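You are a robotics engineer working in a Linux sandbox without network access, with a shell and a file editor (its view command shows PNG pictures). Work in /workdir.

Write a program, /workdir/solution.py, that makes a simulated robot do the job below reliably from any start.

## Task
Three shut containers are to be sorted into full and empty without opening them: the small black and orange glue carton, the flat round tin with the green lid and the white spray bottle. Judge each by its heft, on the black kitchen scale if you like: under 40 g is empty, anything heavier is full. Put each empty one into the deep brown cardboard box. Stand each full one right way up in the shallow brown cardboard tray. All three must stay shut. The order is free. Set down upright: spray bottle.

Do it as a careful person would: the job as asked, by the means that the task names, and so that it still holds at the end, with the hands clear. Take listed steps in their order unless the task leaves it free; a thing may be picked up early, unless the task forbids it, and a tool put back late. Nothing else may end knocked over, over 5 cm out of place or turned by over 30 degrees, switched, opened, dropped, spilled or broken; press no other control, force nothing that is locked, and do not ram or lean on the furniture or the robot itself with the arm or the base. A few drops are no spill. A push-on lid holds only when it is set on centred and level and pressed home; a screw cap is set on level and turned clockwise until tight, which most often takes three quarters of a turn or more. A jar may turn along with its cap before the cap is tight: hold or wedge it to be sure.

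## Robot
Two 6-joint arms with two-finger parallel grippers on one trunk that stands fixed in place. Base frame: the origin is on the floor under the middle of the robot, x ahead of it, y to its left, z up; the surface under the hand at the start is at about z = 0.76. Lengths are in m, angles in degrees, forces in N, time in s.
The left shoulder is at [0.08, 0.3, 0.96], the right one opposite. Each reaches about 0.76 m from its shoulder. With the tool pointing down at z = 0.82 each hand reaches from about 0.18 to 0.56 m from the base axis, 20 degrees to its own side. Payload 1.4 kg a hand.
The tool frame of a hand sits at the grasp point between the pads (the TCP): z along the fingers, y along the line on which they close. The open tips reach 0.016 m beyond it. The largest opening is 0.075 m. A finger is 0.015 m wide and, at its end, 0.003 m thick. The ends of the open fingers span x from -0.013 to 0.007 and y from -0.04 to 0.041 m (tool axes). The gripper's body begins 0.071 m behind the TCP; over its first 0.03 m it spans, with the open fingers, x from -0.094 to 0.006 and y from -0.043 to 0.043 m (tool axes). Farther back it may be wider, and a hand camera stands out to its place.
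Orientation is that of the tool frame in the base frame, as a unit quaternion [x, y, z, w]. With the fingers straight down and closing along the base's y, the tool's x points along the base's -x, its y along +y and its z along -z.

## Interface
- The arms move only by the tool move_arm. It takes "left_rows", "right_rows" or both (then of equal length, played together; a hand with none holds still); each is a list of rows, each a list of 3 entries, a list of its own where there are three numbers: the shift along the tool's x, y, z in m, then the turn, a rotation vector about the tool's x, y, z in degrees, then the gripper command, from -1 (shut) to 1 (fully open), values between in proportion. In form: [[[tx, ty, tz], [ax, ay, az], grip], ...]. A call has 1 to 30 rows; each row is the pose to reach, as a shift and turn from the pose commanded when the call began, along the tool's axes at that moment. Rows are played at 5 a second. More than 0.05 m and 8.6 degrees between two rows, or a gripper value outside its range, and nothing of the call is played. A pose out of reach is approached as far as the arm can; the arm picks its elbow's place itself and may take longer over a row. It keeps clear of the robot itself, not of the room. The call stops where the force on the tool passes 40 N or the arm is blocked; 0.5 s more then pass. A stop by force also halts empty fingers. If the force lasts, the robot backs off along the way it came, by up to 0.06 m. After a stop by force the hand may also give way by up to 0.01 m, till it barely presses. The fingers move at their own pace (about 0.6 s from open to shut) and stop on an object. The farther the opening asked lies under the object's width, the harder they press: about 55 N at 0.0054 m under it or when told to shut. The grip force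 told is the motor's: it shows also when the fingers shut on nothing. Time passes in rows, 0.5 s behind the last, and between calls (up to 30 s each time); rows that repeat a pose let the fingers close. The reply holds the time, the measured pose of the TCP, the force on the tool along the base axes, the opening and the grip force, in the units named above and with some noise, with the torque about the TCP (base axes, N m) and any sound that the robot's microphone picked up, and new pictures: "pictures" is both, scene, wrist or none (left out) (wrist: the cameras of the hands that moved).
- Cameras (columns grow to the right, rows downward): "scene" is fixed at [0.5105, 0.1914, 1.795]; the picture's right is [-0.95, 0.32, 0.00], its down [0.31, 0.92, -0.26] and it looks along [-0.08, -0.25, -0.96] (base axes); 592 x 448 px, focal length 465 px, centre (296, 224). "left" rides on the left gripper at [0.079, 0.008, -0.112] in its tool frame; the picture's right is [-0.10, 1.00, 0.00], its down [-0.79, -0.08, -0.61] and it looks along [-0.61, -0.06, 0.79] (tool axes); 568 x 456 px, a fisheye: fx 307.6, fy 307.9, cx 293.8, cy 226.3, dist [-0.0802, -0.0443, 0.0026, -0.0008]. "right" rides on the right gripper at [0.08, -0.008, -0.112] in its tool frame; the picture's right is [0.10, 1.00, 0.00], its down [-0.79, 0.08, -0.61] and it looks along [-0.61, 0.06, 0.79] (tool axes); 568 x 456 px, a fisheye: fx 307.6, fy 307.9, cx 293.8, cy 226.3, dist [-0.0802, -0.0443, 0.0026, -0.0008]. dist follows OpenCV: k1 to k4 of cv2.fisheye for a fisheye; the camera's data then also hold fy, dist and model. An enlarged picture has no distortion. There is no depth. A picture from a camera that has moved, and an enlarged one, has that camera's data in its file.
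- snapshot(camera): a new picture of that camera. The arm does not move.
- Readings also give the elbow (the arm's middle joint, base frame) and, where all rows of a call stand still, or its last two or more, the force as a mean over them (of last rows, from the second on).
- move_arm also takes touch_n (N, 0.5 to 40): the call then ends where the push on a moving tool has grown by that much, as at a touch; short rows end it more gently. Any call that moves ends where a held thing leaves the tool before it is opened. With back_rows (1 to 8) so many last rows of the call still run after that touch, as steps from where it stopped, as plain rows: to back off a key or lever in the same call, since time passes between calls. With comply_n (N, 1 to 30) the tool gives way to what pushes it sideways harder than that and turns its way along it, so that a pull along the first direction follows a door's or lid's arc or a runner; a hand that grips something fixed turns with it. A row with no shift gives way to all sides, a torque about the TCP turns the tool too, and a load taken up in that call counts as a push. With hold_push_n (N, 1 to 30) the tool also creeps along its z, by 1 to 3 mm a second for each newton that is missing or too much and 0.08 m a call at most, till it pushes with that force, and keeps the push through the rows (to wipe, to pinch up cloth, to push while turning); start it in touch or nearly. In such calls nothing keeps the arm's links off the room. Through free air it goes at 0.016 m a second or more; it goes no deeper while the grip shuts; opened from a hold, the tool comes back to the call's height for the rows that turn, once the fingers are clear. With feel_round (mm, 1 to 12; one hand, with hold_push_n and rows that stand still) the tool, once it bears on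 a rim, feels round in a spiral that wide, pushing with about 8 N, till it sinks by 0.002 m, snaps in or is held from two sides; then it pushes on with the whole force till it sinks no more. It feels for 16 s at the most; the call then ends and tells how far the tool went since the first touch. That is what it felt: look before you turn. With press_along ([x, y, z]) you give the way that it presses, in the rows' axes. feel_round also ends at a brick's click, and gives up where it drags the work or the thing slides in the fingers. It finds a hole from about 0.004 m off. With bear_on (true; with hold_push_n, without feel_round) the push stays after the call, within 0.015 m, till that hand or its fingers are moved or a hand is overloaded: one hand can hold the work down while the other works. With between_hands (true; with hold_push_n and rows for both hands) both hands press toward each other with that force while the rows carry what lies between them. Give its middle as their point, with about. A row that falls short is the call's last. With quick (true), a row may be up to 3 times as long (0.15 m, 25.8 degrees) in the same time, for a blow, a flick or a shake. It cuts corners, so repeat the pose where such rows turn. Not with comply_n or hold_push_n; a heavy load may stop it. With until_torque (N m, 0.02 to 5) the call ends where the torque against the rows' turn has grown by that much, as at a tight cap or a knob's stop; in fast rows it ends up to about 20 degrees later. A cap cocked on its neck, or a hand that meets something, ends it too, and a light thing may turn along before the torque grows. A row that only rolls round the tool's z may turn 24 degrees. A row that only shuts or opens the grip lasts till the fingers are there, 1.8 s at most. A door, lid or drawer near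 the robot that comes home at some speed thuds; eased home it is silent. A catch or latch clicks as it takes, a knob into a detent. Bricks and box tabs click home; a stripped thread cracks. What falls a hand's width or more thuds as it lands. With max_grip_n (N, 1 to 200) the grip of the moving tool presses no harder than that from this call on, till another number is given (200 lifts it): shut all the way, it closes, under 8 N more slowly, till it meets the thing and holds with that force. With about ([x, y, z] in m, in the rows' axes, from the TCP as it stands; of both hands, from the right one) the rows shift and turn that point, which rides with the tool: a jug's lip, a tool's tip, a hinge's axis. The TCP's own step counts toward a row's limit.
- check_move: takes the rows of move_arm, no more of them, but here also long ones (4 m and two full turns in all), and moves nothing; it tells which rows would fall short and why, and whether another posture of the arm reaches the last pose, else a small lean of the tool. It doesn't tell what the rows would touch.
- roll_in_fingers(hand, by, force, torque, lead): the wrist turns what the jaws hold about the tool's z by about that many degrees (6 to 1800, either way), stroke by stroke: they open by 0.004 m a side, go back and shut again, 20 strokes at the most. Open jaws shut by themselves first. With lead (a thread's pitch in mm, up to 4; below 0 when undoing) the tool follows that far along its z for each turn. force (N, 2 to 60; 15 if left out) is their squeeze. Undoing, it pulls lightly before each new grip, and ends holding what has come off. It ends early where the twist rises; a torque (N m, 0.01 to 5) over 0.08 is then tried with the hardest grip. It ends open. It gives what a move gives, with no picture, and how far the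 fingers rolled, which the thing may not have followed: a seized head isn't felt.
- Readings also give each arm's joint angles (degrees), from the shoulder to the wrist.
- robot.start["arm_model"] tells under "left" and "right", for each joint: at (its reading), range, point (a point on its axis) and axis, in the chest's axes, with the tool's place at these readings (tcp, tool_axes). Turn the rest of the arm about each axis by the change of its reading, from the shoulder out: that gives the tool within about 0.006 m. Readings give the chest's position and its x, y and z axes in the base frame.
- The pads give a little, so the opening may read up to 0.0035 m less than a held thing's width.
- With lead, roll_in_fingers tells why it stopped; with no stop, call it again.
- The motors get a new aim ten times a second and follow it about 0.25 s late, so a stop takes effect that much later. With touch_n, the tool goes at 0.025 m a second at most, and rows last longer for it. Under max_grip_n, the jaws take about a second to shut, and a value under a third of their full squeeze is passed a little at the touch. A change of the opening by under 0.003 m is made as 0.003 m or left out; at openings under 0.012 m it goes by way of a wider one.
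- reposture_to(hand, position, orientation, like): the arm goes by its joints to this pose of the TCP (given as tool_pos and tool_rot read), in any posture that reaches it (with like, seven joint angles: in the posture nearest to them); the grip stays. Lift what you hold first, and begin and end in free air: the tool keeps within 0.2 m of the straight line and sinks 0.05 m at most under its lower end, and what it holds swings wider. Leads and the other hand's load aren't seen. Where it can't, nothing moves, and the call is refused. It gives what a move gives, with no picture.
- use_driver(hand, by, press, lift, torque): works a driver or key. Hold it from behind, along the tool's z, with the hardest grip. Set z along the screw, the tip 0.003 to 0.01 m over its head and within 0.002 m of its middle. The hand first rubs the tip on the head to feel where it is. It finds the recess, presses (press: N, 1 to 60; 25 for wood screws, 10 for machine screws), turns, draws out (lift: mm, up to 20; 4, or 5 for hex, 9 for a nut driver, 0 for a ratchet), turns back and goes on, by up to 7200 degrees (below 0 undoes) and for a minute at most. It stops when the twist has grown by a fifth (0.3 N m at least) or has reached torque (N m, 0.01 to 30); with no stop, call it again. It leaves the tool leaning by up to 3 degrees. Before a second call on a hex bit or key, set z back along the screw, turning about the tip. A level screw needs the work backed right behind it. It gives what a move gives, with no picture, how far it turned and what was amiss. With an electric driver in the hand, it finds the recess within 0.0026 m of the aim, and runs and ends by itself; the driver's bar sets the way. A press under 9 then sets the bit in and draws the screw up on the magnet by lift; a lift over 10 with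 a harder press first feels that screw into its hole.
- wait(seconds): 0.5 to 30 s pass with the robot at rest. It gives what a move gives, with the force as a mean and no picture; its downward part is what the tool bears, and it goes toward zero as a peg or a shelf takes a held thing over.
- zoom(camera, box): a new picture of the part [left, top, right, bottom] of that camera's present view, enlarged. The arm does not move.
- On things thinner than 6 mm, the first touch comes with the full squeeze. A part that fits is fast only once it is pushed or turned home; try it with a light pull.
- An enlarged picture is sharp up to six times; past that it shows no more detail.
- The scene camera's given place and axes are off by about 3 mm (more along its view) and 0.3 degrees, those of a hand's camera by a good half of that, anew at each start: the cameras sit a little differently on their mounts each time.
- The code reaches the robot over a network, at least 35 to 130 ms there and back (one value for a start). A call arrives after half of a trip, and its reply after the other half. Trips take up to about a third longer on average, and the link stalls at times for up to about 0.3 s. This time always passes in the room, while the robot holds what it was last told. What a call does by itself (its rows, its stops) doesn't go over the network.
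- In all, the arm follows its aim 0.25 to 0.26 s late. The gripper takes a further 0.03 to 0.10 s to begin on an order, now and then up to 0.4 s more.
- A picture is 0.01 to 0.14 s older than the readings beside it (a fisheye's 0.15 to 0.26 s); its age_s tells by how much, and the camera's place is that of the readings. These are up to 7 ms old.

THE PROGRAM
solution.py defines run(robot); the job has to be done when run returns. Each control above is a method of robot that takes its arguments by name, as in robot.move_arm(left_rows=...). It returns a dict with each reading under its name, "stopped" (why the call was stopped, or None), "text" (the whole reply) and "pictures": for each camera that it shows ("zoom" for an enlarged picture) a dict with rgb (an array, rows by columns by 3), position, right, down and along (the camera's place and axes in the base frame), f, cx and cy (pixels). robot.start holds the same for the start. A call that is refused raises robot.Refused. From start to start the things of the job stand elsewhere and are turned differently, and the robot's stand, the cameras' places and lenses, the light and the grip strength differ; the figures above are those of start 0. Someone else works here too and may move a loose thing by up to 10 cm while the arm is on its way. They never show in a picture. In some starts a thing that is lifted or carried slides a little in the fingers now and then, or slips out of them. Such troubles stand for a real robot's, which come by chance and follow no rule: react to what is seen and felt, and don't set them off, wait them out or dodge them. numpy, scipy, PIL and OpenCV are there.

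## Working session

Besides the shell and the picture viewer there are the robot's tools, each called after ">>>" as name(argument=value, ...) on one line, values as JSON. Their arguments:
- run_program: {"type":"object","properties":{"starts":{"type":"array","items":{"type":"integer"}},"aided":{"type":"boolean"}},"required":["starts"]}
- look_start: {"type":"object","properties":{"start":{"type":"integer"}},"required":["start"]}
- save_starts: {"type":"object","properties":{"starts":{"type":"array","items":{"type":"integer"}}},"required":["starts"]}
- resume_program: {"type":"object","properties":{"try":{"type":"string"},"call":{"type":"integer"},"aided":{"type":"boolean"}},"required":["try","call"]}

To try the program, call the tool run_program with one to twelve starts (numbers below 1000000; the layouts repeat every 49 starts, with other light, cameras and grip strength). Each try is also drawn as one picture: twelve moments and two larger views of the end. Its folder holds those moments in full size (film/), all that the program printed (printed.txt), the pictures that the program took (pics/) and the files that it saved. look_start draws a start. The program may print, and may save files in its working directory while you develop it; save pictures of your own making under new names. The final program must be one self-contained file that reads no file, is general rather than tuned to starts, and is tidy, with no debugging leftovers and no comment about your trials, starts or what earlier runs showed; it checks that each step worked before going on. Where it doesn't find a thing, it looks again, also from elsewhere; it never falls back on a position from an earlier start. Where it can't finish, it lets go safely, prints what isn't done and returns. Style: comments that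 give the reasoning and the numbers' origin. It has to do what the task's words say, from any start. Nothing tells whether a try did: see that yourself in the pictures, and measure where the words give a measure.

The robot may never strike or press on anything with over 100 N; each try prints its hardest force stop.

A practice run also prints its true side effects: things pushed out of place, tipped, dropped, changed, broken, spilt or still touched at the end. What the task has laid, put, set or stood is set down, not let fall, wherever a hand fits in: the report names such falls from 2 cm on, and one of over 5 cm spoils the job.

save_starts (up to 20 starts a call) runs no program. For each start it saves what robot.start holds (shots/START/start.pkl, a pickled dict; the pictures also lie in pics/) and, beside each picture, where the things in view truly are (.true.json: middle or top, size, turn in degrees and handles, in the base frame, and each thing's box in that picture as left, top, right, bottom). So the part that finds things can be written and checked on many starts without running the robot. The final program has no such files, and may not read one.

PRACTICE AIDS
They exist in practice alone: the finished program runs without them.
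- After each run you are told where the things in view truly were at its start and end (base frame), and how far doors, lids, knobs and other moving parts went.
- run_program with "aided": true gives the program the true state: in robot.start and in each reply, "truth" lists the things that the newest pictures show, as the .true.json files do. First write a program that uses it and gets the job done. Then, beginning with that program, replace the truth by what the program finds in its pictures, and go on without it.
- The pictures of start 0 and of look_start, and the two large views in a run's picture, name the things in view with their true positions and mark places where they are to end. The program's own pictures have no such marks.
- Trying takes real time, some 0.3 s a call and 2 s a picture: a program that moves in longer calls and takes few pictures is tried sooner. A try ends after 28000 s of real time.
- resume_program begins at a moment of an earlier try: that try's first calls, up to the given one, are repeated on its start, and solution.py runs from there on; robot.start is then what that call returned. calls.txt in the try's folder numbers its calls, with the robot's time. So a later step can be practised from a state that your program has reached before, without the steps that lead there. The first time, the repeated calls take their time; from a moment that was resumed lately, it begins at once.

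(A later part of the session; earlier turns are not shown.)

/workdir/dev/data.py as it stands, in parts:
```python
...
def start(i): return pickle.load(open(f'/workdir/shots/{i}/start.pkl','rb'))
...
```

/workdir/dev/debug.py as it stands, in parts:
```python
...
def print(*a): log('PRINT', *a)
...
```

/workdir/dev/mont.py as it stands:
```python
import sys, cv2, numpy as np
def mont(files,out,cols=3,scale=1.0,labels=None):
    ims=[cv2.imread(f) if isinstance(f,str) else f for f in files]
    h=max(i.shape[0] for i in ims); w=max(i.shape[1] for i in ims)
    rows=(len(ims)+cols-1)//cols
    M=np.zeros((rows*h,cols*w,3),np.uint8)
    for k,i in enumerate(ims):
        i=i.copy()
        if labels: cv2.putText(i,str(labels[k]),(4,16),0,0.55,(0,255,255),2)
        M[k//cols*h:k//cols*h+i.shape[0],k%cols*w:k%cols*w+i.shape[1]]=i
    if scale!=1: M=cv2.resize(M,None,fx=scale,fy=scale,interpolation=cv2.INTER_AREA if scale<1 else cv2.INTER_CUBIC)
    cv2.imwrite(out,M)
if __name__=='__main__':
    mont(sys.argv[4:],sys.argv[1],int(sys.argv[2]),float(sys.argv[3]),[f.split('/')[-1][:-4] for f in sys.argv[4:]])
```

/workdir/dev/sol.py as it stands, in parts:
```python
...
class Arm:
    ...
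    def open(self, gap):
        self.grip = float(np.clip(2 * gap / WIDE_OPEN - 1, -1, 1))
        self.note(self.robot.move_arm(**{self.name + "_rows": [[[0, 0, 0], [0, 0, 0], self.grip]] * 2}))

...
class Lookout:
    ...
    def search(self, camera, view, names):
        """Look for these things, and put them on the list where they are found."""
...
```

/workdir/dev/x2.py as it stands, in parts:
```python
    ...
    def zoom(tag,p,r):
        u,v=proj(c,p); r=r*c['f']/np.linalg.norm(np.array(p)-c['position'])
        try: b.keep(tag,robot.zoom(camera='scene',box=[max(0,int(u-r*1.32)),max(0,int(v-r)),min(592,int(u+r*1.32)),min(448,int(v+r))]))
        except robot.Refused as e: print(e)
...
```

```bash
cd /workdir; python3 - <<'E'
import glob,re,collections
rows=collections.defaultdict(list)
for f in sorted(glob.glob('runs/0[2-5]*_start*/log.txt')):
    cur=None
    for l in open(f):
        if 'TAKE' in l: cur='carton' in l
        m=re.search(r'shut gap ([\d.]+)',l)
        if m and cur: rows[int(f.split('start')[1].split('/')[0])].append(float(m.group(1)))
print(len(rows), sum(map(len,rows.values())))
for s,g in sorted(rows.items()):
    if any(20<x<32.8 for x in g): print(s,g)
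E
cat > solution.py <<'E'
def run(robot):
    def grip(gap, n=4, **k):
        r = robot.move_arm(right_rows=[[[0, 0, 0], [0, 0, 0], 2 * gap / 75 - 1]] * n, **k)
        return "%.1f/%.1f%s" % (r["right_finger_gap"] * 1000, r["right_gripper_force"], " CRACK" * ("crack" in r["text"]))
    print(robot.start["right_finger_gap"], robot.start["right_tool_pos"], robot.start["right_contact_force"])
    robot.snapshot(camera="right")
    out = []
    for k in range(8):
        grip(70 - k * 0.37, 2)
        out.append(grip(0, max_grip_n=1))
        if k == 0: robot.snapshot(camera="right")
    print(*out)
E
```

```text
100 252
2 [32.6, 32.6]
3 [32.7, 32.7]
7 [32.6, 31.9, 33.0, 33.2]
8 [33.0, 32.7]
10 [32.7, 32.5]
13 [33.1, 32.6, 32.8, 33.1, 32.8]
14 [32.5, 32.2, 32.2]
24 [32.7, 32.3]
26 [32.3, 31.9, 33.7, 32.6]
32 [32.6, 32.4]
34 [32.6, 32.6]
35 [32.7, 32.1, 32.1]
38 [32.4, 32.7]
39 [32.7, 32.9]
42 [32.6, 32.6]
43 [33.0, 32.2]
45 [33.0, 32.5]
46 [32.5, 32.8]
99 [32.4, 32.0, 32.4, 32.0, 33.8, 32.8]
113 [33.2, 32.5]
114 [32.1, 31.8, 33.6, 33.6]
120 [33.0, 32.5]
121 [32.2, 31.9, 32.5, 32.2, 33.6, 38.9]
124 [33.0, 32.3, 33.0, 33.0, 33.0]
125 [33.3, 32.7]
133 [33.0, 32.7]
148 [31.0, 31.0, 30.2, 31.2, 33.8, 31.7]
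152 [33.0, 32.5]
154 [33.3, 32.3]
155 [33.0, 32.7]
```

>>> resume_program(try="049_start163", call=60)

```text
start 163: the program ran to its end; ended at 196 s after 18 calls; force stops 0; side effects: glue box is still touched; picture: runs/053_start163/film.png
truly, at the start (base frame, m): glue box middle [0.447, 0.0, 0.773], turned -180.0 degrees; packing box middle [0.39, -0.212, 0.802], turned -84.0 degrees; needle tin middle [0.55, -0.05, 0.768], turned 90.0 degrees; carton lid top [0.465, 0.34, 0.764], turned -64.0 degrees; spray bottle middle [0.445, 0.127, 0.895], turned 45.0 degrees; box lid middle [0.465, 0.34, 0.772], turned -64.0 degrees; kitchen scale middle [0.48, -0.47, 0.769], turned -90.0 degrees; spray bottle trigger middle [0.419, 0.101, 0.985], turned to -0.0 degrees (shut 0.0, open 20.0); kitchen scale tare button middle [0.394, -0.525, 0.779], slid to -0.0 (shut 0.0, open 0.002); mixing cup middle [0.65, 0.3, 0.781], turned 90.0 degrees; slotted base middle [0.67, -0.31, 0.763], turned 94.0 degrees; tin lid middle [0.55, -0.05, 0.774], turned 90.0 degrees; glue box flap middle [0.497, 0.0, 0.777], turned to 90.0 degrees (shut 90.0, open 0.0); glue cap middle [0.72, 0.356, 0.771], turned -144.0 degrees; napkin holder middle [0.715, 0.175, 0.797], turned 88.0 degrees; engraved panel middle [0.708, -0.473, 0.761], turned 96.0 degrees
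truly, at the end (base frame, m): glue box middle [0.492, 0.034, 0.773], turned 173.0 degrees; packing box middle [0.39, -0.212, 0.802], turned -84.0 degrees; needle tin middle [0.55, -0.05, 0.768], turned 90.0 degrees; carton lid top [0.465, 0.34, 0.764], turned -64.0 degrees; spray bottle middle [0.445, 0.127, 0.895], turned 45.0 degrees; glue box flap middle [0.543, 0.029, 0.777], turned to 90.0 degrees (shut 90.0, open 0.0); tin lid middle [0.55, -0.05, 0.774], turned 90.0 degrees; napkin holder middle [0.728, 0.05, 0.797], turned 86.0 degrees; napkin holder middle [0.715, -0.075, 0.797], turned 93.0 degrees; spray bottle trigger middle [0.419, 0.101, 0.985], turned to -0.0 degrees (shut 0.0, open 20.0); napkin holder middle [0.715, 0.175, 0.797], turned 88.0 degrees; napkin holder middle [0.792, -0.077, 0.797], turned 89.0 degrees; mixing cup middle [0.65, 0.3, 0.781], turned 90.0 degrees; napkin holder middle [0.835, 0.029, 0.798], turned 84.0 degrees; box lid middle [0.465, 0.34, 0.772], turned -64.0 degrees; napkin holder middle [0.815, 0.157, 0.798], turned 86.0 degrees
truly, parts that move: spray bottle trigger turns from 0 (shut) to 20 (open) degrees: -0 at the start, -0 to -0 on the way, -0 at the end; kitchen scale tare button slides from 0 (shut) to 2 (open) mm: -0 at the start, -0 to -0 on the way, -0 at the end; glue box flap turns from 90 (shut) to 0 (open) degrees: 90 at the start, 90 to 90 on the way, 90 at the end
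0.075 [0.522, 0.0351, 0.7908] [-0.2, -1.0, 1.2]
33.8/3.9 33.4/4.5 33.4/5.1 31.2/5.2 31.7/1.4 31.7/0.3 31.4/3.7 31.4/5.1
```

```bash
cd /workdir; python3 - <<'E'
import glob,re,collections
import numpy as np
n=0;tk=0;sl=0
for f in sorted(glob.glob('runs/0[2-5]*_start*/log.txt')):
    r=int(f[5:8])
    if r<26 or r in (41,48): continue
    L=open(f).read().split('\n'); n+=1
    box=None;goal=None;start=None;stop=None
    for i,l in enumerate(L):
        m=re.search(r'\bbox\[\s*(-?[\d.]+)\s+(-?[\d.]+)\s+[\d.]+\s*\]@(-?\d+)',l)
        if m: box=[float(x) for x in m.groups()]
        if 'TAKE' in l: cur=l.split('TAKE')[1].split()[1]; start=re.search(r'\[([^\[\]]*)\] gap',l).group(1).split()[:2]
        if 'DELIVER' in l: goal=l.split('DELIVER')[1].split()[0]; tk+=cur=='tin'
        if 'STOPPED' in l: stop=re.search(r'row (\d+)',l); stop=stop and stop.group(1)
        if 'tin has slipped' in l:
            sl+=1; where=None
            for l2 in L[i:]:
                m=re.search(r'\btin\[\s*(-?[\d.]+)\s+(-?[\d.]+)\s+([\d.]+)\s*\]',l2)
                if m: where=[float(x) for x in m.groups()]; break
            loc=None
            if where and box:
                a=np.radians(box[2]); d=np.array(where[:2])-box[:2]; loc=(round(d@[np.cos(a),np.sin(a)]),round(d@[-np.sin(a),np.cos(a)]))
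            inb=loc and abs(loc[0])<117 and abs(loc[1])<62
            print(f[5:-8],goal,'from',start,'->',where,'INBOX %s'%(loc,) if inb else '', 'OK' if any('All three' in x for x in L[-4:]) else 'NOT')
print(n,tk,sl)
E
cat src/45_lookout.py
```

```text
029_start13 table from ['476.9', '-469.7'] -> [364.2, 140.8, 760.0]  NOT
029_start18 tray from ['422.7', '4.'] -> [421.7, 2.1, 760.0]  OK
029_start21 scale from ['544.8', '-97.6'] -> [552.1, -102.2, 760.0]  OK
030_start13 scale from ['546.2', '-49.8'] -> [530.2, -36.6, 760.0]  OK
030_start33 table from ['527.9', '-464.5'] -> [534.4, -467.3, 778.0]  OK
030_start33 tray from ['451.3', '-3.8'] -> [428.6, 142.2, 760.0]  OK
030_start6 scale from ['498.8', '-46.8'] -> [479.2, -107.5, 760.0]  OK
030_start6 tray from ['432.7', '-462.5'] -> [433.6, -448.1, 778.0]  OK
030_start6 tray from ['426.4', '-447.9'] -> [380.4, -287.8, 760.0]  OK
031_start41 tray from ['472.9', '-517.'] -> [472.6, -504.4, 778.0]  OK
032_start7 upright from ['524.', '142.1'] -> [513.6, 150.3, 760.0]  OK
032_start7 upright from ['505.5', '152.9'] -> [512.9, 152.2, 760.0]  OK
032_start7 scale from ['479.6', '65.9'] -> [486.4, 70.3, 760.0]  OK
032_start7 scale from ['480.3', '68.'] -> [479.0, 70.4, 760.0]  OK
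032_start7 scale from ['478.4', '64.'] -> [481.4, 68.6, 760.0]  OK
032_start7 table from ['475.3', '-412.3'] -> [476.7, -413.3, 778.0]  OK
032_start7 tray from ['454.2', '2.2'] -> [457.1, 14.1, 760.0]  OK
033_start13 upright from ['542.9', '28.4'] -> [519.7, 34.2, 760.0]  OK
033_start6 table from ['500.2', '-42.8'] -> [466.8, -15.9, 760.0]  OK
033_start6 upright from ['460.1', '-10.7'] -> [462.9, -19.9, 760.0]  OK
033_start6 table from ['456.9', '-22.3'] -> [461.6, 15.7, 760.0]  OK
033_start6 upright from ['416.6', '53.5'] -> [410.4, 43.2, 760.0]  OK
034_start105 scale from ['535.4', '0.3'] -> [537.9, 4.0, 760.0]  OK
034_start106 tray from ['421.2', '-470.4'] -> [420.2, -470.4, 778.0]  OK
035_start117 tray from ['471.6', '-473.7'] -> [474.3, -469.2, 778.0]  OK
035_start98 table from ['603.', '-99.2'] -> [602.5, -95.9, 760.0]  OK
036_start120 tray from ['426.1', '3.9'] -> [426.2, -1.0, 760.0]  OK
036_start126 tray from ['475.', '-519.'] -> [475.8, -519.0, 778.0]  OK
036_start129 tray from ['453.9', '32.3'] -> [454.6, 89.3, 760.0]  OK
040_start148 tray from ['426.2', '1.7'] -> [432.6, 64.9, 760.0]  OK
040_start148 tray from ['427.4', '66.5'] -> [475.4, 191.3, 760.0]  OK
040_start154 table from ['472.8', '-431.'] -> [477.8, -432.5, 778.0]  OK
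050_start163 tray from ['485.8', '3.7'] -> [488.1, 29.4, 760.0]  OK
050_start165 scale from ['547.6', '-103.4'] -> [499.5, -249.5, 764.0] INBOX (-74, -24) NOT
125 397 34
# ---------------------------------------------------------------------------------------------
# Keeping track of the things
# ---------------------------------------------------------------------------------------------

WITHIN_REACH = (0.25, 0.88, -0.7, 0.6)      # x and y limits of the table that the arms can work on
MOVED_AT_MOST = 0.12                        # the other worker's 10 cm, and a margin
EASILY_MISTAKEN = ("carton", "tin")         # some 13 pixels wide from above: clutter can look like them


class Lookout:
    """Keeps the known things, and what is known of the arms' errors, true to the pictures."""

    def __init__(self, robot, arms, planner):
        self.robot, self.arms, self.planner, self.things = robot, arms, planner, planner.things
        self.refuted = []              # things that a hand's camera didn't find where they were taken to be
        self.dropped = set()           # what has ever fallen may lie the wrong way up

    def held(self):
        """Bring the places of held things up to date, and return their names."""
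        carried = [arm.grasp.thing_at(arm.pose()) for arm in self.arms if arm.grasp]
        self.things.update((thing.name, thing) for thing in carried)
        return [thing.name for thing in carried]

    def lose(self, name):
        thing = self.things.pop(name, None)
        if thing and name not in self.planner.unconfirmed:
            self.planner.missed.append(thing)
        self.planner.unconfirmed.discard(name)

    def refute(self, name):
        self.refuted.append(self.things[name])
        self.lose(name)
        raise Trouble(f"the {name} isn't where it seemed to be")

    def view(self, camera, box=None):
        """A new picture, or an enlarged part of one, with the robot blocked out."""
        if box:
            view = View(self.robot.zoom(camera=camera, box=box)["pictures"]["zoom"])
        else:
            view = View(self.robot.snapshot(camera=camera)["pictures"][camera])
        for arm in self.arms:
            if camera == arm.name:      # its place is reckoned from the readings and shares their errors
                tcp, axes, _ = arm.truly(arm.joints)
                view.shift(np.r_[rotation_vector(axes @ arm.axes.T), tcp - arm.tcp], arm.tcp)
            if camera in (arm.name, "scene"):
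                for body in arm.bodies(whole=camera == "scene"):
                    view.block_out(body)
        return view

    def close_up(self, camera, view, points):
        pixels, size = view.project(points), np.array(view.rgb.shape[1::-1])
        middle = (pixels.min(axis=0) + pixels.max(axis=0)) / 2
        half = np.minimum(np.maximum(np.ptp(pixels, axis=0) / 2 + 10, 40), size / 2)
        middle = np.clip(middle, half, size - half)
        return self.view(camera, np.r_[middle - half, middle + half].astype(int).tolist())

    def taken(self, thing, unsure):
        """Whether a known thing of the same kind stands there already."""
        kind = FIXTURES if thing.name in FIXTURES else CONTAINERS
        return any(other.overlaps(thing) for name, other in self.things.items()
                   if name in kind and name != thing.name and name not in unsure)

    def area(self, name):
        """Where to search. Past an arm that carries something, a far-off likeness is not trusted."""
        last = self.planner.last_known().get(name)
        if last is None or not (name in self.things or self.held()):
            return WITHIN_REACH
        return np.repeat(last.place[:2], 2) + MOVED_AT_MOST * np.array([-1, 1, -1, 1])

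    def sightings(self, camera, view, name, unsure):
        """Places where the view shows this thing, as (how well, thing), each checked close up."""
        others, found = list(self.things.values()), []
        shapes = [SHAPES[name], UPTURNED_TIN] if name == "tin" and name in self.dropped else [SHAPES[name]]
        to_beat = max(0.5, support(view, self.things[name], others)[0] if name in self.things else 0)
        # Close by, clutter is rich in edges, so a small thing has to show its colours as well.
        # The black carton needs little else: on the black scale it has no outline.
        colours_optional = camera == "scene" or name not in EASILY_MISTAKEN
        enough = 0.6 if camera == "scene" else 0.55 if name == "carton" else 0.7
        for score, thing in [pair for shape in shapes for pair in candidates(view, name, shape, self.area(name))]:
            if name in CONTAINERS:      # on the scale or in a box it is a little nearer the camera
                sight = thing.place + thing.shape.plan[0, 0, 2] * UP - view.eye
                thing = thing.moved(sight / sight[2] * (self.planner.level(thing.place) - TABLE))
            if name == "scale":
                thing = right_way_round(view, thing, others)
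            # A cell of the search grid is one pixel of the scene camera, and three of a hand's.
            thing = fit(view, [thing], [0.01], others, (3, 2, 2) if camera == "scene" else (8, 5, 3, 2))[0][0]
            borne, share = support(view, thing, others)
            again = any(other.shape is thing.shape and norm(thing.place - other.place) < 0.01 for _, other in found)
            # Where it has been refuted twice, the scene camera is fooled by something else.
            fooled = camera == "scene" and 2 <= sum(old.name == name and norm(old.place - thing.place) < 0.02
                                                    for old in self.refuted)
            if (score > 0.45 and borne > to_beat and share > 0.25 and not (again or fooled)
                    and tints_fit(view, thing, others, colours_optional) and not self.taken(thing, unsure)):
                if camera == "scene":
                    close = self.close_up(camera, view, thing.world(thing.shape.corners))
                    thing = fit(close, [thing], [0.005], others, (12, 8, 5, 3))[0][0]
                    borne = (borne + support(close, thing, others)[0]) / 2
                if borne > enough:
                    found.append((borne + score, thing))
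        return found

    def search(self, camera, view, names):
        """Look for these things, and put them on the list where they are found."""
        unsure = set(names)
        # Box and tray look alike from above, so they compete for the same sightings.
        for rivals in (("box", "tray"), ("scale",), ("bottle",), ("carton",), ("tin",)):
            found = [pair for name in rivals if name in names for pair in self.sightings(camera, view, name, unsure)]
            for _, thing in sorted(found, key=lambda pair: -pair[0]):
                if thing.name in unsure and not self.taken(thing, unsure):
                    last = self.planner.last_known().get(thing.name)
                    if thing.name in EASILY_MISTAKEN and (last is None or norm(last.place - thing.place) > 0.02):
                        self.lose(thing.name)
                        self.planner.unconfirmed.add(thing.name)
                    self.things[thing.name] = thing
                    unsure.remove(thing.name)
        self.planner.chart()

    def survey(self):
        """Check all things with the scene camera, and search for those that aren't where they were."""
        view, held = self.view("scene"), self.held()
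        others = list(self.things.values())
        doubted = [name for name in SHAPES if name not in self.things]
        for thing in others:
            # Hand and scene camera may disagree by a few millimetres without anything having moved.
            seen = fit(view, [thing], [0.004], others, (3, 2, 2))[0][0]
            borne, share = support(view, seen, others)
            if thing.name not in held and share > 0.25:
                if borne < 0.75 or norm(seen.place - thing.place) > 0.004:
                    doubted.append(thing.name)
                if borne < 0.4 and share > 0.4:
                    self.lose(thing.name)
        self.search("scene", view, doubted)

    def look(self, arm, target=None):
        """Correct the arm's readings, and the target's place, by a picture of the hand's camera."""
        effect, before = arm.expect()
        view, pivot, held = self.view(arm.name), arm.truly(arm.joints)[0], self.held()
        others = list(self.things.values())
        in_sight = {thing.name: visible_edges(view, thing, others)[1] for thing in others if thing.name not in held}
        things = [thing for thing in others if in_sight.get(thing.name, 0) > 0.1]
        if in_sight.get(target, 0) < 0.2:       # behind a wall or the fingers it can't be checked
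            target = None
        match = register(view, things, target, others, pivot, before)
        # Six normal errors pass a summed square of 40 less than once in a million times.
        believable = match.score > 0.05 and match.change @ np.linalg.solve(before, match.change) < 40
        if believable:
            arm.learn(effect, before, match.change, match.after)
        borne = dict(zip((thing.name for thing in match.things), match.borne)) if believable else {}
        if target:
            seen = next((thing for thing in match.things if thing.name == target), None)
            # Other edges can bear out up to 0.7 of a small outline in the wrong place, but not its colours.
            doubtful = seen and target in EASILY_MISTAKEN and not tints_fit(match.view, seen, others)
            if borne.get(target, 0) <= (0.7 if doubtful else 0.5):
                self.refute(target)
            self.things[target] = seen
        if target == "tin" and target in self.dropped:
            self.check_lid(match.view)
        # A mere likeness falls short of twice the chance support, or doesn't show the right colours.
        self.planner.unconfirmed -= {name for name in borne if borne[name] > 0.6 and in_sight[name] > 0.4
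                                     and tints_fit(match.view, self.things[name], others, if_hidden=False)}
        self.planner.chart()
        return match.view

    def check_lid(self, view):
        """Make sure which way up the tin lies."""
        tin = self.things["tin"]
        colour = tint(view, tin, TIN_TOP, list(self.things.values()))
        # Warm light and the mirrored table raise both colour ratios alike, so their difference
        # tells the green lid (under -0.3) from the bare base (over -0.15).
        if colour is not None:
            shape = UPTURNED_TIN if colour[1] - colour[2] > -0.22 else SHAPES["tin"]
            self.things["tin"] = Thing("tin", tin.place, tin.yaw, shape)

    def read_scale(self, arm):
        """Grams on the display if two enlarged pictures agree on them, else None."""
        view, scale = self.look(arm, "scale"), self.things["scale"]
        frame = scale.world(oblong(DISPLAY_X - 0.02, DISPLAY_X + 0.02, -0.04, 0.04, 0.018))
        readings = []
        for _ in range(2):
            close = self.close_up(arm.name, view, frame)
            readings.append(read_display(close, fit(close, [scale], [0.003], [], (16, 10, 6, 4))[0][0]))
        return readings[0] if readings[0] == readings[1] else None
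```

```bash
cd /workdir; sed -n '/^\[ 58/,/^\[ 98/p' runs/050_start163/log.txt | grep -v "   go " | cut -c1-210; ls runs/050_start163/*fail*; python3 dev/mont.py /tmp/m.png 3 0.75 runs/050_start163/*fail*
```

```text
[ 58 133.1 c 31] look right carton dpose [-1.3 -1.  -1.6 -0.   0. ] dthing [-1.2 -3.8] carton:0.92/1.00 scale:1.00/0.78 carton[ 477.4 -477.9  778. ]@120
[ 60 137.7 c 33] look right scale dpose [ 0.3  1.   2.4 -0.  -0.1] dthing [-0.  -0.2] carton:0.92/0.93 scale:0.90/0.85 box:1.00/0.35 scale[ 477.5 -474.1  760. ]@-0
[ 62 137.7 c 33] read 6
[ 63 137.7 c 35] look right carton dpose [ 0.1  0.3  0.1 -0.  -0. ] dthing [1.  0.2] carton:0.87/0.91 scale:0.91/0.85 box:1.00/0.35 carton[ 478.3 -477.7  778. ]@120
[ 63 137.7 c 35] PRINT The carton weighs 6 g.
[ 67 147.8 c 35] survey tray:0.66/0.91 bottle:0.91/1.00 carton:0.00/0.00 tin:1.00/1.00 scale:0.00/0.00 box:0.72/0.71
[ 67 147.8 c 35]       carton[ 478.3 -477.7  778. ]@120
[ 67 147.8 c 35]       scale[ 477.5 -474.1  760. ]@-0
[ 67 147.8 c 36] TAKE right carton [ 477.1 -475.5  804.   -60.    10. ] gap 0.075 cost 0.2 care 1 bottle skew -180
[ 69 153.1 c 37] LOSE carton
[ 69 153.1 c 37] PRINT Trying again: the carton isn't where it seemed to be.
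[ 74 160.1 c 38]    sightings scene box [(1.63, [390.0, -212.0]), (1.59, [391.0, -222.0])]
[ 75 160.1 c 39]    sightings scene carton [(1.36, [442.0, 209.0])]
[ 75 160.1 c 39] LOSE carton
[ 75 160.1 c 39] survey tray:0.67/0.91 bottle:0.92/1.00 tin:1.00/1.00 scale:0.00/0.00 box:0.70/0.71 carton:0.68/0.34
[ 75 160.1 c 39]       box[ 389.8 -212.2  760. ]@96
[ 75 160.1 c 39]       carton[442.3 208.5 760. ]@-136
[ 75 160.1 c 39] CONFIRM carton[442.3 208.5 760. ]@-136
[ 77 167.8 c 42] LOSE carton
[ 77 167.8 c 42] PRINT Trying again: the carton isn't where it seemed to be.
[ 81 176.4 c 44]    sightings scene carton [(1.38, [442.0, 209.0])]
[ 81 176.4 c 44] LOSE carton
[ 81 176.4 c 44] survey tray:0.68/0.91 bottle:0.92/1.00 tin:1.00/1.00 scale:0.00/0.00 box:0.67/0.71 carton:0.69/0.34
[ 81 176.4 c 44]       carton[442.3 208.5 760. ]@-136
[ 81 176.4 c 44] CONFIRM carton[442.3 208.5 760. ]@-136
[ 83 183.2 c 46] LOSE carton
[ 83 183.2 c 46] PRINT Trying again: the carton isn't where it seemed to be.
[ 88 191.5 c 46]    sightings scene box [(1.5, [388.0, -213.0]), (1.43, [388.0, -222.0])]
[ 88 191.5 c 48]    sightings scene carton []
[ 88 191.5 c 48] survey tray:0.67/0.91 bottle:0.91/1.00 tin:1.00/1.00 scale:0.00/0.00 box:0.78/0.72
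[ 88 191.5 c 48]       box[ 387.9 -212.6  760. ]@94
[ 88 191.5 c 48] LOOKAROUND ['carton']
[ 90 197.1 c 49] look right None dpose [-1.5  0.9  2.2 -0.4  0.2] dthing None tin:0.71/0.36 scale:0.88/1.00 box:0.72/0.34 
[ 90 197.1 c 50]    sightings right carton [(1.59, [507.0, -488.0]), (1.36, [499.0, -471.0])]
[ 90 197.1 c 50] LOSE carton
[ 92 203.7 c 50] CONFIRM carton[ 507.  -487.9  778. ]@114
[ 94 207.3 c 51] look right carton dpose [ 0.4  0.1 -1.   0.1 -0.1] dthing [-0.   1.2] scale:0.96/0.84 box:0.79/0.22 carton:0.75/1.00 carton[ 507.  -486.7  778. ]@116
[ 96 213.2 c 52] TAKE right carton [ 505.9 -484.5  804.   -64.4   10. ] gap 0.075 cost 0.2 care 1 bottle skew -180
[ 98 218.1 c 53] look right carton dpose [ 1.3 -0.9 -1.9  0.2 -0.3] dthing [-0.5 -0.2] scale:1.00/0.77 carton:0.95/1.00 carton[ 506.5 -486.9  778. ]@115
runs/050_start163/o069_failright.jpg
runs/050_start163/o077_failleft.jpg
runs/050_start163/o083_failleft.jpg
```

View /tmp/m.png

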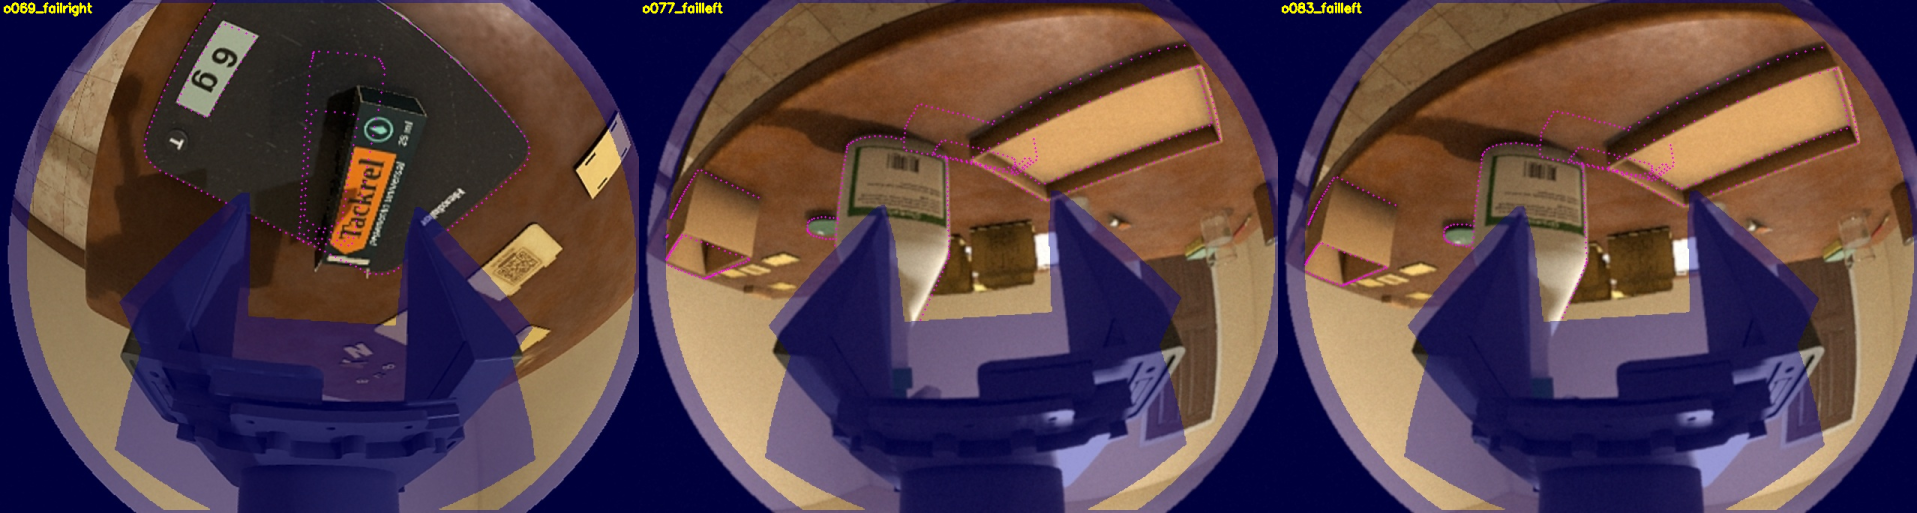

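```bash
cd /workdir; python3 dev/mont.py /tmp/m.png 4 0.62 runs/049_start162/film/0[6-9]*.png runs/049_start162/film/1[01]*.png runs/049_start165/film/0[4-9]*.png; tail -n 50 runs/049_start162/calls.txt | tr '\n' ';'; ls runs/049_start162/pics/*.png | tail -n 14 | tr '\n' ' '
```

```text
258 512.0 s snapshot;259 514.5 s move_arm;260 516.7 s move_arm;261 518.8 s move_arm;262 520.8 s move_arm;263 524.6 s move_arm;264 524.7 s snapshot;265 526.3 s move_arm;266 529.0 s move_arm;267 531.0 s move_arm;268 531.9 s reposture_to;269 533.1 s move_arm;270 536.2 s move_arm;271 536.3 s snapshot;272 544.3 s move_arm;273 545.1 s reposture_to;274 545.2 s snapshot;275 553.1 s move_arm;276 558.3 s move_arm;277 558.5 s snapshot;278 561.0 s move_arm;279 563.2 s move_arm;280 563.3 s snapshot;281 565.9 s move_arm;282 568.2 s move_arm;283 570.2 s move_arm;284 572.2 s move_arm;285 578.1 s move_arm;286 578.2 s snapshot;287 578.5 s snapshot;288 581.8 s move_arm;289 583.4 s move_arm;290 586.7 s move_arm;291 588.5 s move_arm;292 591.1 s move_arm;293 591.9 s reposture_to;294 594.8 s move_arm;295 594.9 s snapshot;296 595.1 s snapshot;297 597.3 s move_arm;298 599.8 s move_arm;299 601.4 s move_arm;300 603.8 s move_arm;301 604.7 s reposture_to;302 605.9 s move_arm;303 609.0 s move_arm;304 609.1 s snapshot;305 616.1 s move_arm;306 617.0 s reposture_to;307 617.1 s snapshot;runs/049_start162/pics/290_zoom.png runs/049_start162/pics/292_right.png runs/049_start162/pics/295_right.png runs/049_start162/pics/302_scene.png runs/049_start162/pics/309_right.png runs/049_start162/pics/312_scene.png runs/049_start162/pics/315_left.png runs/049_start162/pics/318_left.png runs/049_start162/pics/325_scene.png runs/049_start162/pics/326_left.png runs/049_start162/pics/334_scene.png runs/049_start162/pics/335_left.png runs/049_start162/pics/343_left.png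 runs/049_start162/pics/346_scene.png 
```

View /tmp/m.png

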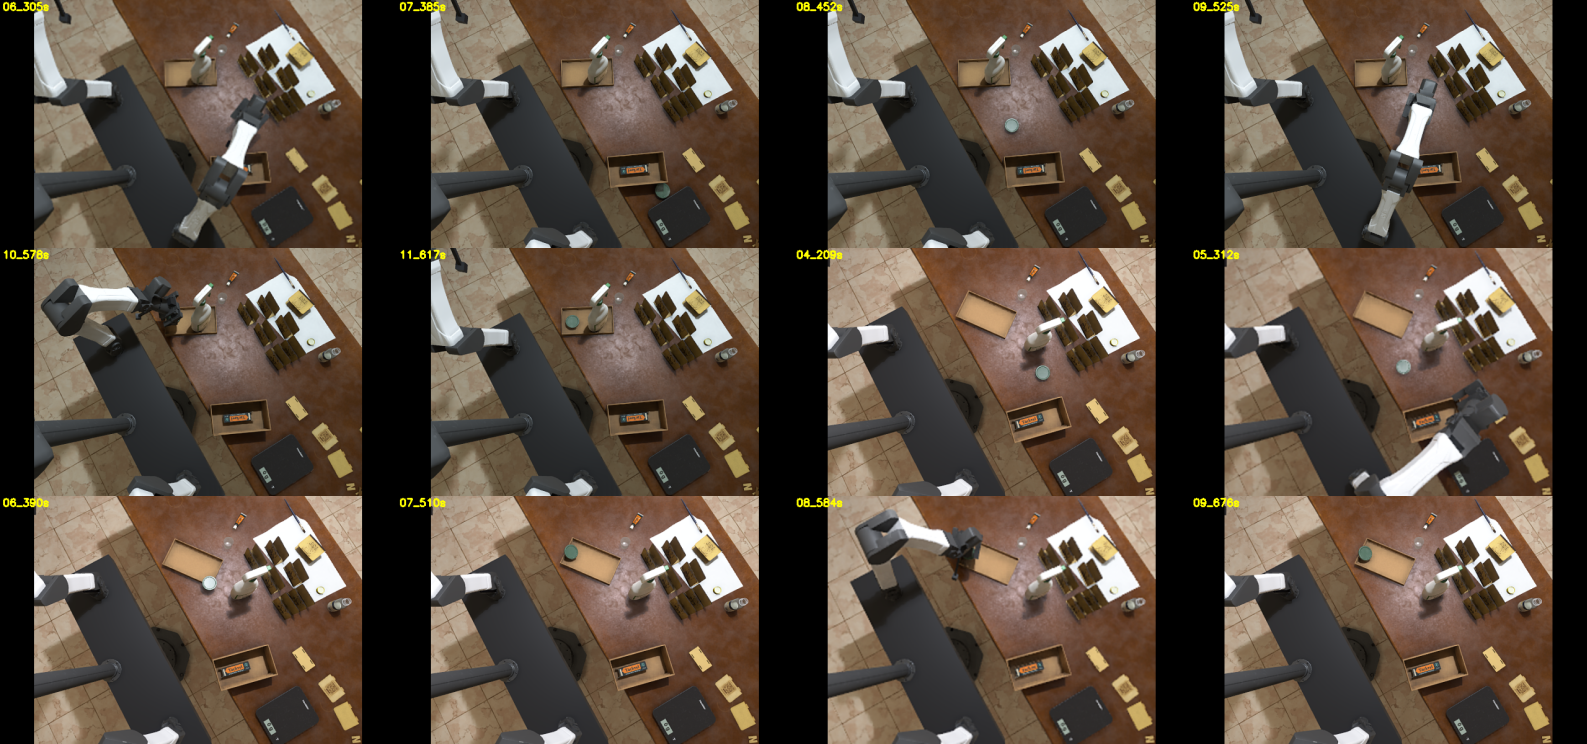

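```bash
cd /workdir; cat > solution.py <<'E'
def run(robot):
    s = robot.start
    print("\n".join(l for l in s["text"].split("\n") if not l.startswith(("right", "chest"))))
    robot.snapshot(camera="left"); robot.zoom(camera="scene", box=[130, 40, 370, 220])
E
python3 dev/mont.py /tmp/m.png 3 0.8 runs/049_start162/pics/{326_left,335_left,343_left}.png
```

```text
(no output)
```

>>> resume_program(try="049_start162", call=292)

```text
start 162: the program ran to its end; ended at 591 s after 2 calls; force stops 1, the hardest at 40 N; side effects: needle tin/cap is still touched; carton lid is still touched; picture: runs/054_start162/film.png
truly, at the start (base frame, m): glue box middle [0.364, 0.028, 0.773], turned 145.0 degrees; packing box middle [0.37, -0.211, 0.802], turned -25.0 degrees; needle tin middle [0.5, -0.05, 0.768], turned 90.0 degrees; carton lid top [0.415, 0.282, 0.764], turned -28.0 degrees; spray bottle middle [0.523, 0.05, 0.895], turned 180.0 degrees; box lid middle [0.415, 0.282, 0.772], turned -28.0 degrees; kitchen scale middle [0.43, -0.47, 0.769], turned -90.0 degrees; mixing cup middle [0.6, 0.3, 0.781], turned 90.0 degrees; kitchen scale tare button middle [0.344, -0.525, 0.779], slid to -0.0 (shut 0.0, open 0.002); slotted base middle [0.62, -0.31, 0.763], turned 94.0 degrees; tin lid middle [0.5, -0.05, 0.774], turned 90.0 degrees; glue cap middle [0.67, 0.356, 0.771], turned -144.0 degrees; napkin holder middle [0.665, 0.175, 0.797], turned 88.0 degrees; spray bottle trigger middle [0.559, 0.05, 0.985], turned to -0.0 degrees (shut 0.0, open 20.0); glue box flap middle [0.406, -0.001, 0.777], turned to 90.0 degrees (shut 90.0, open 0.0); glue tube middle [0.707, 0.375, 0.766], turned -144.0 degrees
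truly, at the end (base frame, m): glue box middle [0.372, -0.213, 0.777], turned 155.0 degrees; packing box middle [0.37, -0.211, 0.802], turned -25.0 degrees; carton lid top [0.415, 0.282, 0.764], turned -28.0 degrees; spray bottle middle [0.457, 0.253, 0.899], turned -163.0 degrees; tin lid middle [0.353, 0.313, 0.778], turned 96.0 degrees; box lid middle [0.415, 0.282, 0.772], turned -28.0 degrees; mixing cup middle [0.6, 0.3, 0.781], turned 90.0 degrees; spray bottle trigger middle [0.492, 0.264, 0.989], turned to -0.0 degrees (shut 0.0, open 20.0); glue cap middle [0.67, 0.356, 0.771], turned -144.0 degrees; napkin holder middle [0.665, 0.175, 0.797], turned 88.0 degrees; glue tube middle [0.707, 0.375, 0.766], turned -144.0 degrees; napkin holder middle [0.678, 0.05, 0.797], turned 86.0 degrees; napkin holder middle [0.765, 0.157, 0.798], turned 86.0 degrees
truly, parts that move: kitchen scale tare button slides from 0 (shut) to 2 (open) mm: -0 at the start, -0 to -0 on the way, -0 at the end; spray bottle trigger turns from 0 (shut) to 20 (open) degrees: -0 at the start, -0 to -0 on the way, -0 at the end; glue box flap turns from 90 (shut) to 0 (open) degrees: 90 at the start, 90 to 90 on the way, 90 at the end
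time_s: 591.1
left_tool_pos: [0.352, 0.3159, 0.7865]
left_tool_rot: [0.155, 0.925, -0.042, 0.343]
left_contact_force: [0.4, -0.4, 0.9]
left_torque: [0.04, 0.08, 0.01]
left_finger_gap: 0.0657
left_gripper_force: 21.6
left_joint angles: [-9.0, 7.9, 0.0, 157.2, -22.7, 73.8, -22.5]
left_elbow: [0.116, 0.3089, 1.2209]
left joints allow a turn about the tool's z of: [100.0, -150.0]
stops so far: 1, the hardest at 40 N
stopped in row 10 (left hand): the force on the tool passed its limit at 40 N (the readings are from after the stop); the commanded pose is now the measured one
```

View /tmp/m.png

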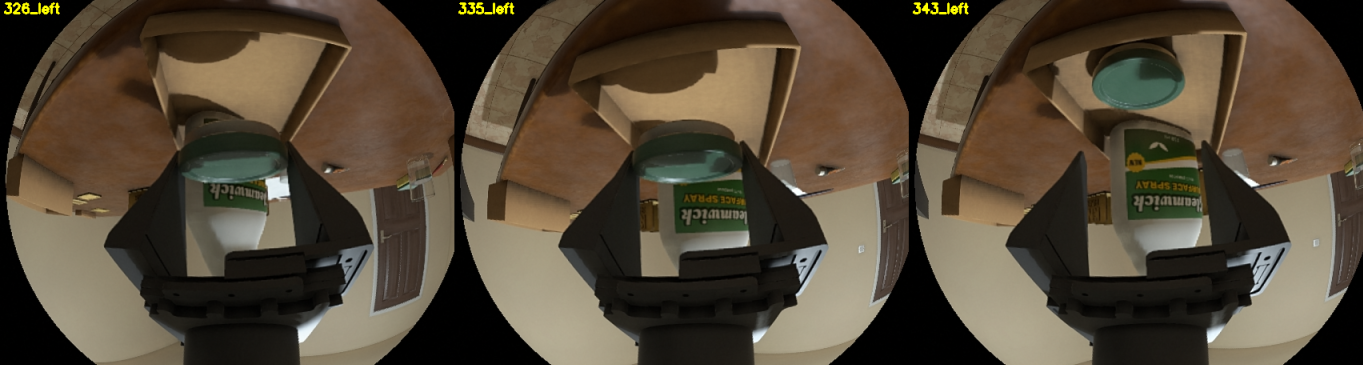

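```bash
cd /workdir; grep -m1 -B1 "shut gap" runs/041_start147/log.txt | cut -c1-120; cat > solution.py <<'E'
import numpy as np
def run(robot):
    def grip(gap, n=4, **k):
        r = robot.move_arm(right_rows=[[[0, 0, 0], [0, 0, 0], 2 * gap / 75 - 1]] * n, **k)
        return r["right_finger_gap"] * 1000, r["right_gripper_force"], "crack" in r["text"]
    rng = np.random.default_rng(0); out = {1: [], 2: []}
    for k in range(80):
        f = 1 + k % 2
        grip(rng.uniform(62, 75), 2)
        out[f].append(grip(0, max_grip_n=f))
    for f, o in out.items():
        o = np.array(o); print(f, np.sort(o[:, 1]).tolist(), "gaps", o[:, 0].min(), o[:, 0].max(), "cracks", o[:, 2].sum())
E
```

```text
[ 48 102.9 c 35]    go right [ 398.4 -124.1  786.4  -58.1   30. ] miss [ 0.3  1.  -1.4  0.  -0. ] load 0.0 heft 0.1 gap 
[ 49 107.1 c 35]    shut gap 33.3 [ 397.5 -123.7  783.3  -57.9   30. ]
```

>>> resume_program(try="041_start147", call=48)

```text
start 147: the program ran to its end; ended at 502 s after 160 calls; force stops 0; side effects: glue box is still touched; picture: runs/055_start147/film.png
truly, at the start (base frame, m): glue box middle [0.405, -0.13, 0.773], turned 92.0 degrees; packing box middle [0.53, -0.27, 0.802], turned 90.0 degrees; needle tin middle [0.6, -0.1, 0.768], turned 90.0 degrees; carton lid top [0.587, 0.18, 0.764], turned -89.0 degrees; spray bottle middle [0.623, 0.0, 0.895], turned 180.0 degrees; glue box flap middle [0.407, -0.18, 0.777], turned to 90.0 degrees (shut 90.0, open 0.0); box lid middle [0.587, 0.18, 0.772], turned -89.0 degrees; kitchen scale middle [0.53, -0.52, 0.769], turned -90.0 degrees; kitchen scale tare button middle [0.444, -0.575, 0.779], slid to -0.0 (shut 0.0, open 0.002); tin lid middle [0.6, -0.1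, 0.774], turned 90.0 degrees; mixing cup middle [0.7, 0.25, 0.781], turned 90.0 degrees; slotted base middle [0.72, -0.36, 0.763], turned 94.0 degrees; glue cap middle [0.77, 0.306, 0.771], turned -144.0 degrees; spray bottle trigger middle [0.659, 0.0, 0.985], turned to -0.0 degrees (shut 0.0, open 20.0); napkin holder middle [0.765, -0.125, 0.797], turned 93.0 degrees; napkin holder middle [0.765, 0.125, 0.797], turned 88.0 degrees
truly, at the end (base frame, m): glue box middle [0.406, -0.132, 0.773], turned 122.0 degrees; packing box middle [0.53, -0.27, 0.802], turned 90.0 degrees; needle tin middle [0.6, -0.1, 0.768], turned 90.0 degrees; carton lid top [0.587, 0.18, 0.764], turned -89.0 degrees; spray bottle middle [0.623, 0.0, 0.895], turned 180.0 degrees; glue box flap middle [0.433, -0.174, 0.777], turned to 90.0 degrees (shut 90.0, open 0.0); tin lid middle [0.6, -0.1, 0.774], turned 90.0 degrees; spray bottle trigger middle [0.659, 0.0, 0.985], turned to -0.0 degrees (shut 0.0, open 20.0); box lid middle [0.587, 0.18, 0.772], turned -89.0 degrees; napkin holder middle [0.765, -0.125, 0.797], turned 93.0 degrees; napkin holder middle [0.778, 0.0, 0.797], turned 86.0 degrees; slotted base middle [0.72, -0.36, 0.763], turned 94.0 degrees; kitchen scale middle [0.53, -0.52, 0.769], turned -90.0 degrees; napkin holder middle [0.765, 0.125, 0.797], turned 88.0 degrees; napkin holder middle [0.842, -0.127, 0.797], turned 89.0 degrees
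truly, parts that move: glue box flap turns from 90 (shut) to 0 (open) degrees: 90 at the start, 90 to 90 on the way, 90 at the end; kitchen scale tare button slides from 0 (shut) to 2 (open) mm: -0 at the start, -0 to -0 on the way, -0 at the end; spray bottle trigger turns from 0 (shut) to 20 (open) degrees: -0 at the start, -0 to -0 on the way, -0 at the end
1 [0.6, 1.0, 1.0, 1.3, 1.3, 1.6, 1.7, 1.8, 2.0, 2.1, 2.2, 2.2, 2.2, 2.3, 2.4, 3.8, 4.1, 4.1, 4.7, 4.9, 4.9, 4.9, 5.0, 5.2, 5.3, 5.3, 5.4, 5.5, 5.5, 5.6, 5.6, 5.6, 5.7, 5.7, 5.7, 5.7, 5.8, 5.9, 6.1, 6.1] gaps 33.4 34.0 cracks 0.0
2 [1.5, 1.8, 1.8, 2.0, 2.0, 2.9, 3.1, 3.9, 4.1, 4.3, 4.3, 4.5, 5.1, 5.3, 5.3, 5.3, 5.3, 5.4, 5.4, 5.5, 5.6, 5.6, 5.6, 5.7, 5.7, 5.8, 5.8, 6.0, 6.0, 6.1, 6.1, 6.2, 6.2, 6.2, 6.3, 6.3, 6.3, 6.4, 6.6, 6.8] gaps 33.4 34.0 cracks 0.0
```

```bash
cd /workdir; cat dev/p1.py; cat dev/q1.py | head -30; cat dev/ed.py; grep -l "carton has slipped" runs/*/log.txt runs/*/printed.txt 2>/dev/null
```

```text
from v1 import *
class Fake:
    def __init__(s,i): s.start=start(i)
def things_of(i):
    TT=true_things(truth(i))
    for k in (i+49,i-49):
        if 0<=k<60: TT={**true_things(truth(k)),**TT}
    if 'tray' not in TT: TT['tray']=Thing('tray',[.48,.3,.76],1.4)
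    return TT
def perturb(TT,arms,i,seed):
    if not seed: return
    r=np.random.default_rng(1000*seed+i); d=np.r_[r.normal(0,.004,2),0]
    for n in TT: TT[n]=TT[n].moved(d+np.r_[r.normal(0,.002,2),0],r.normal(0,.02))
    for a in arms: a.errors=r.normal(0,1,21)*ERROR_SIZES*np.r_[[.7]*9,[.4]*6,[1]*6]
def sim(i,seed=0,verd={'carton':'box','tin':'tray','bottle':'tray'}):
    TT=things_of(i); f=Fake(i); arms=[Arm(f,n) for n in SIDES]; perturb(TT,arms,i,seed); P=Planner(TT); P.chart()
    for a in arms: a.joints=PARKED.copy()
    todo={'carton':['scale',verd['carton']],'tin':['scale',verd['tin']],'bottle':[verd['bottle']]}; out=[]; t0=time.time()
    for step in range(12):
        left=[n for n in todo if todo[n]]
        if not left: break
        left.sort(key=lambda n:(P.under(TT[n].place) or TRUNK[0]).name!='scale')
        plan=None
        for P.berths,n,P.care in [(b,n,c) for b,c in [m[::-1] for m in MARGINS] for n in left]:
            if todo[n][0]=='scale' and any(m!=n and P.under(TT[m].place) is TT['scale'] for m in todo): continue
            plan=P.plan(arms,TT[n],todo[n][0])
            if plan: break
        if not plan: out.append('STUCK '+str([(n,todo[n][0]) for n in left])); import pickle; pickle.dump(({n:(t.place,t.yaw) for n,t in TT.items()},[a.errors for a in arms],None,P.resting,todo),open(f'/tmp/stuck_{i}_{seed}.pkl','wb')); break
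        a,g,goal,then=plan; c,pose,way=P.delivery(a,g,g.pose,goal,then)
        r=P.route(a,a.joints_for(g.pose+g.back))
        room=P.clearance(a,a.joints_for(pose),g.release,g,g.thing_at(pose).place)
        out.append(f"{n[0]}{a.name[0].upper()}>{goal[:2]}({np.degrees(g.pose[4]):.0f} m{room*1000:.0f}{' c%.1f'%g.cost if g.cost>1.8 else ''}{' neck' if g.width==.0324 else ''}{' sk' if n=='bottle' and g.square and abs(np.sin(g.pose[3]-TT[n].yaw))>.1 else ''}{' LOW' if P.care<1 else ''}{' DROP%.0f'%(1000*h) if (h:=g.thing_at(pose).place[2]-P.level(g.thing_at(pose).place))>.008 else ''}{' NOBERTH' if not P.berths else ' GRAZE' if 'box' in P.berths else ''}{' NOROUTE' if r is None else ''})")
        TT[n]=g.thing_at(pose)
        if goal!='table': todo[n].pop(0)
    print(i,seed,f'{time.time()-t0:.0f}s',' '.join(out),flush=True)
if __name__=='__main__':
    for seed in eval(sys.argv[2]) if len(sys.argv)>2 else [0]:
        for i in eval(sys.argv[1]): sim(i,seed)
from v1 import *
import pickle
from p1 import Fake
def state(f):
    T,errs,_,resting,todo=pickle.load(open(f,'rb')); TT={n:Thing(n,p,y) for n,(p,y) in T.items()}
    arms=[Arm(Fake(0),n) for n in SIDES]
    for a,e in zip(arms,errs): a.errors=e; a.joints=PARKED.copy()
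    P=Planner(TT); P.chart(); return TT,arms,P
if __name__=='__main__':
    np.set_printoptions(precision=1,suppress=True,linewidth=200)
    TT,arms,P=state('/workdir/runs/034_start98/s175.pkl'); a=arms[1]
    print(TT['box'].place*1000,np.degrees(TT['box'].yaw))
    for P.care,P.berths in MARGINS:
        pl=P.plan(arms,TT['carton'],'box'); print(P.care,pl and (pl[2],np.degrees(pl[1].pose[3:])))
    for g in grasps_for(TT['carton'],-1):
        if g.gap<WIDE_OPEN: continue
        poses,c=P.spots(a,g,'box'); j=a.joints_for(np.stack([raised(poses,dz) for dz in (0,.02,.045,.11)],1)); ok=~np.isnan(j).any(axis=2)
        k=ok.all(1)
        room=P.clearance(a,j[k][:,:3],g.release,g,g.thing_at(poses[0]).place).min(1) if k.any() else np.array([])
        print('%4.0f %4.0f'%tuple(np.degrees(g.pose[3:])),len(poses),ok.sum(0),np.sort(room)[-3:]*1000)
def sub(f,a,b,n=1):
    f='/workdir/src/'+f if '/' not in f else f
    s=open(f).read(); assert s.count(a)>=1,(f,a); open(f,'w').write(s.replace(a,b) if n==0 else s.replace(a,b,n))
def between(f,a,b,new):
    f='/workdir/src/'+f if '/' not in f else f
    s=open(f).read(); i=s.index(a); j=s.index(b,i) if b else len(s); open(f,'w').write(s[:i]+new+s[j:])
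H,S,V,D,A,P,L,J='00_head.py 10_shapes.py 20_vision.py 25_display.py 30_arm.py 40_plan.py 45_lookout.py 50_job.py'.split()
runs/039_start124/log.txt
```

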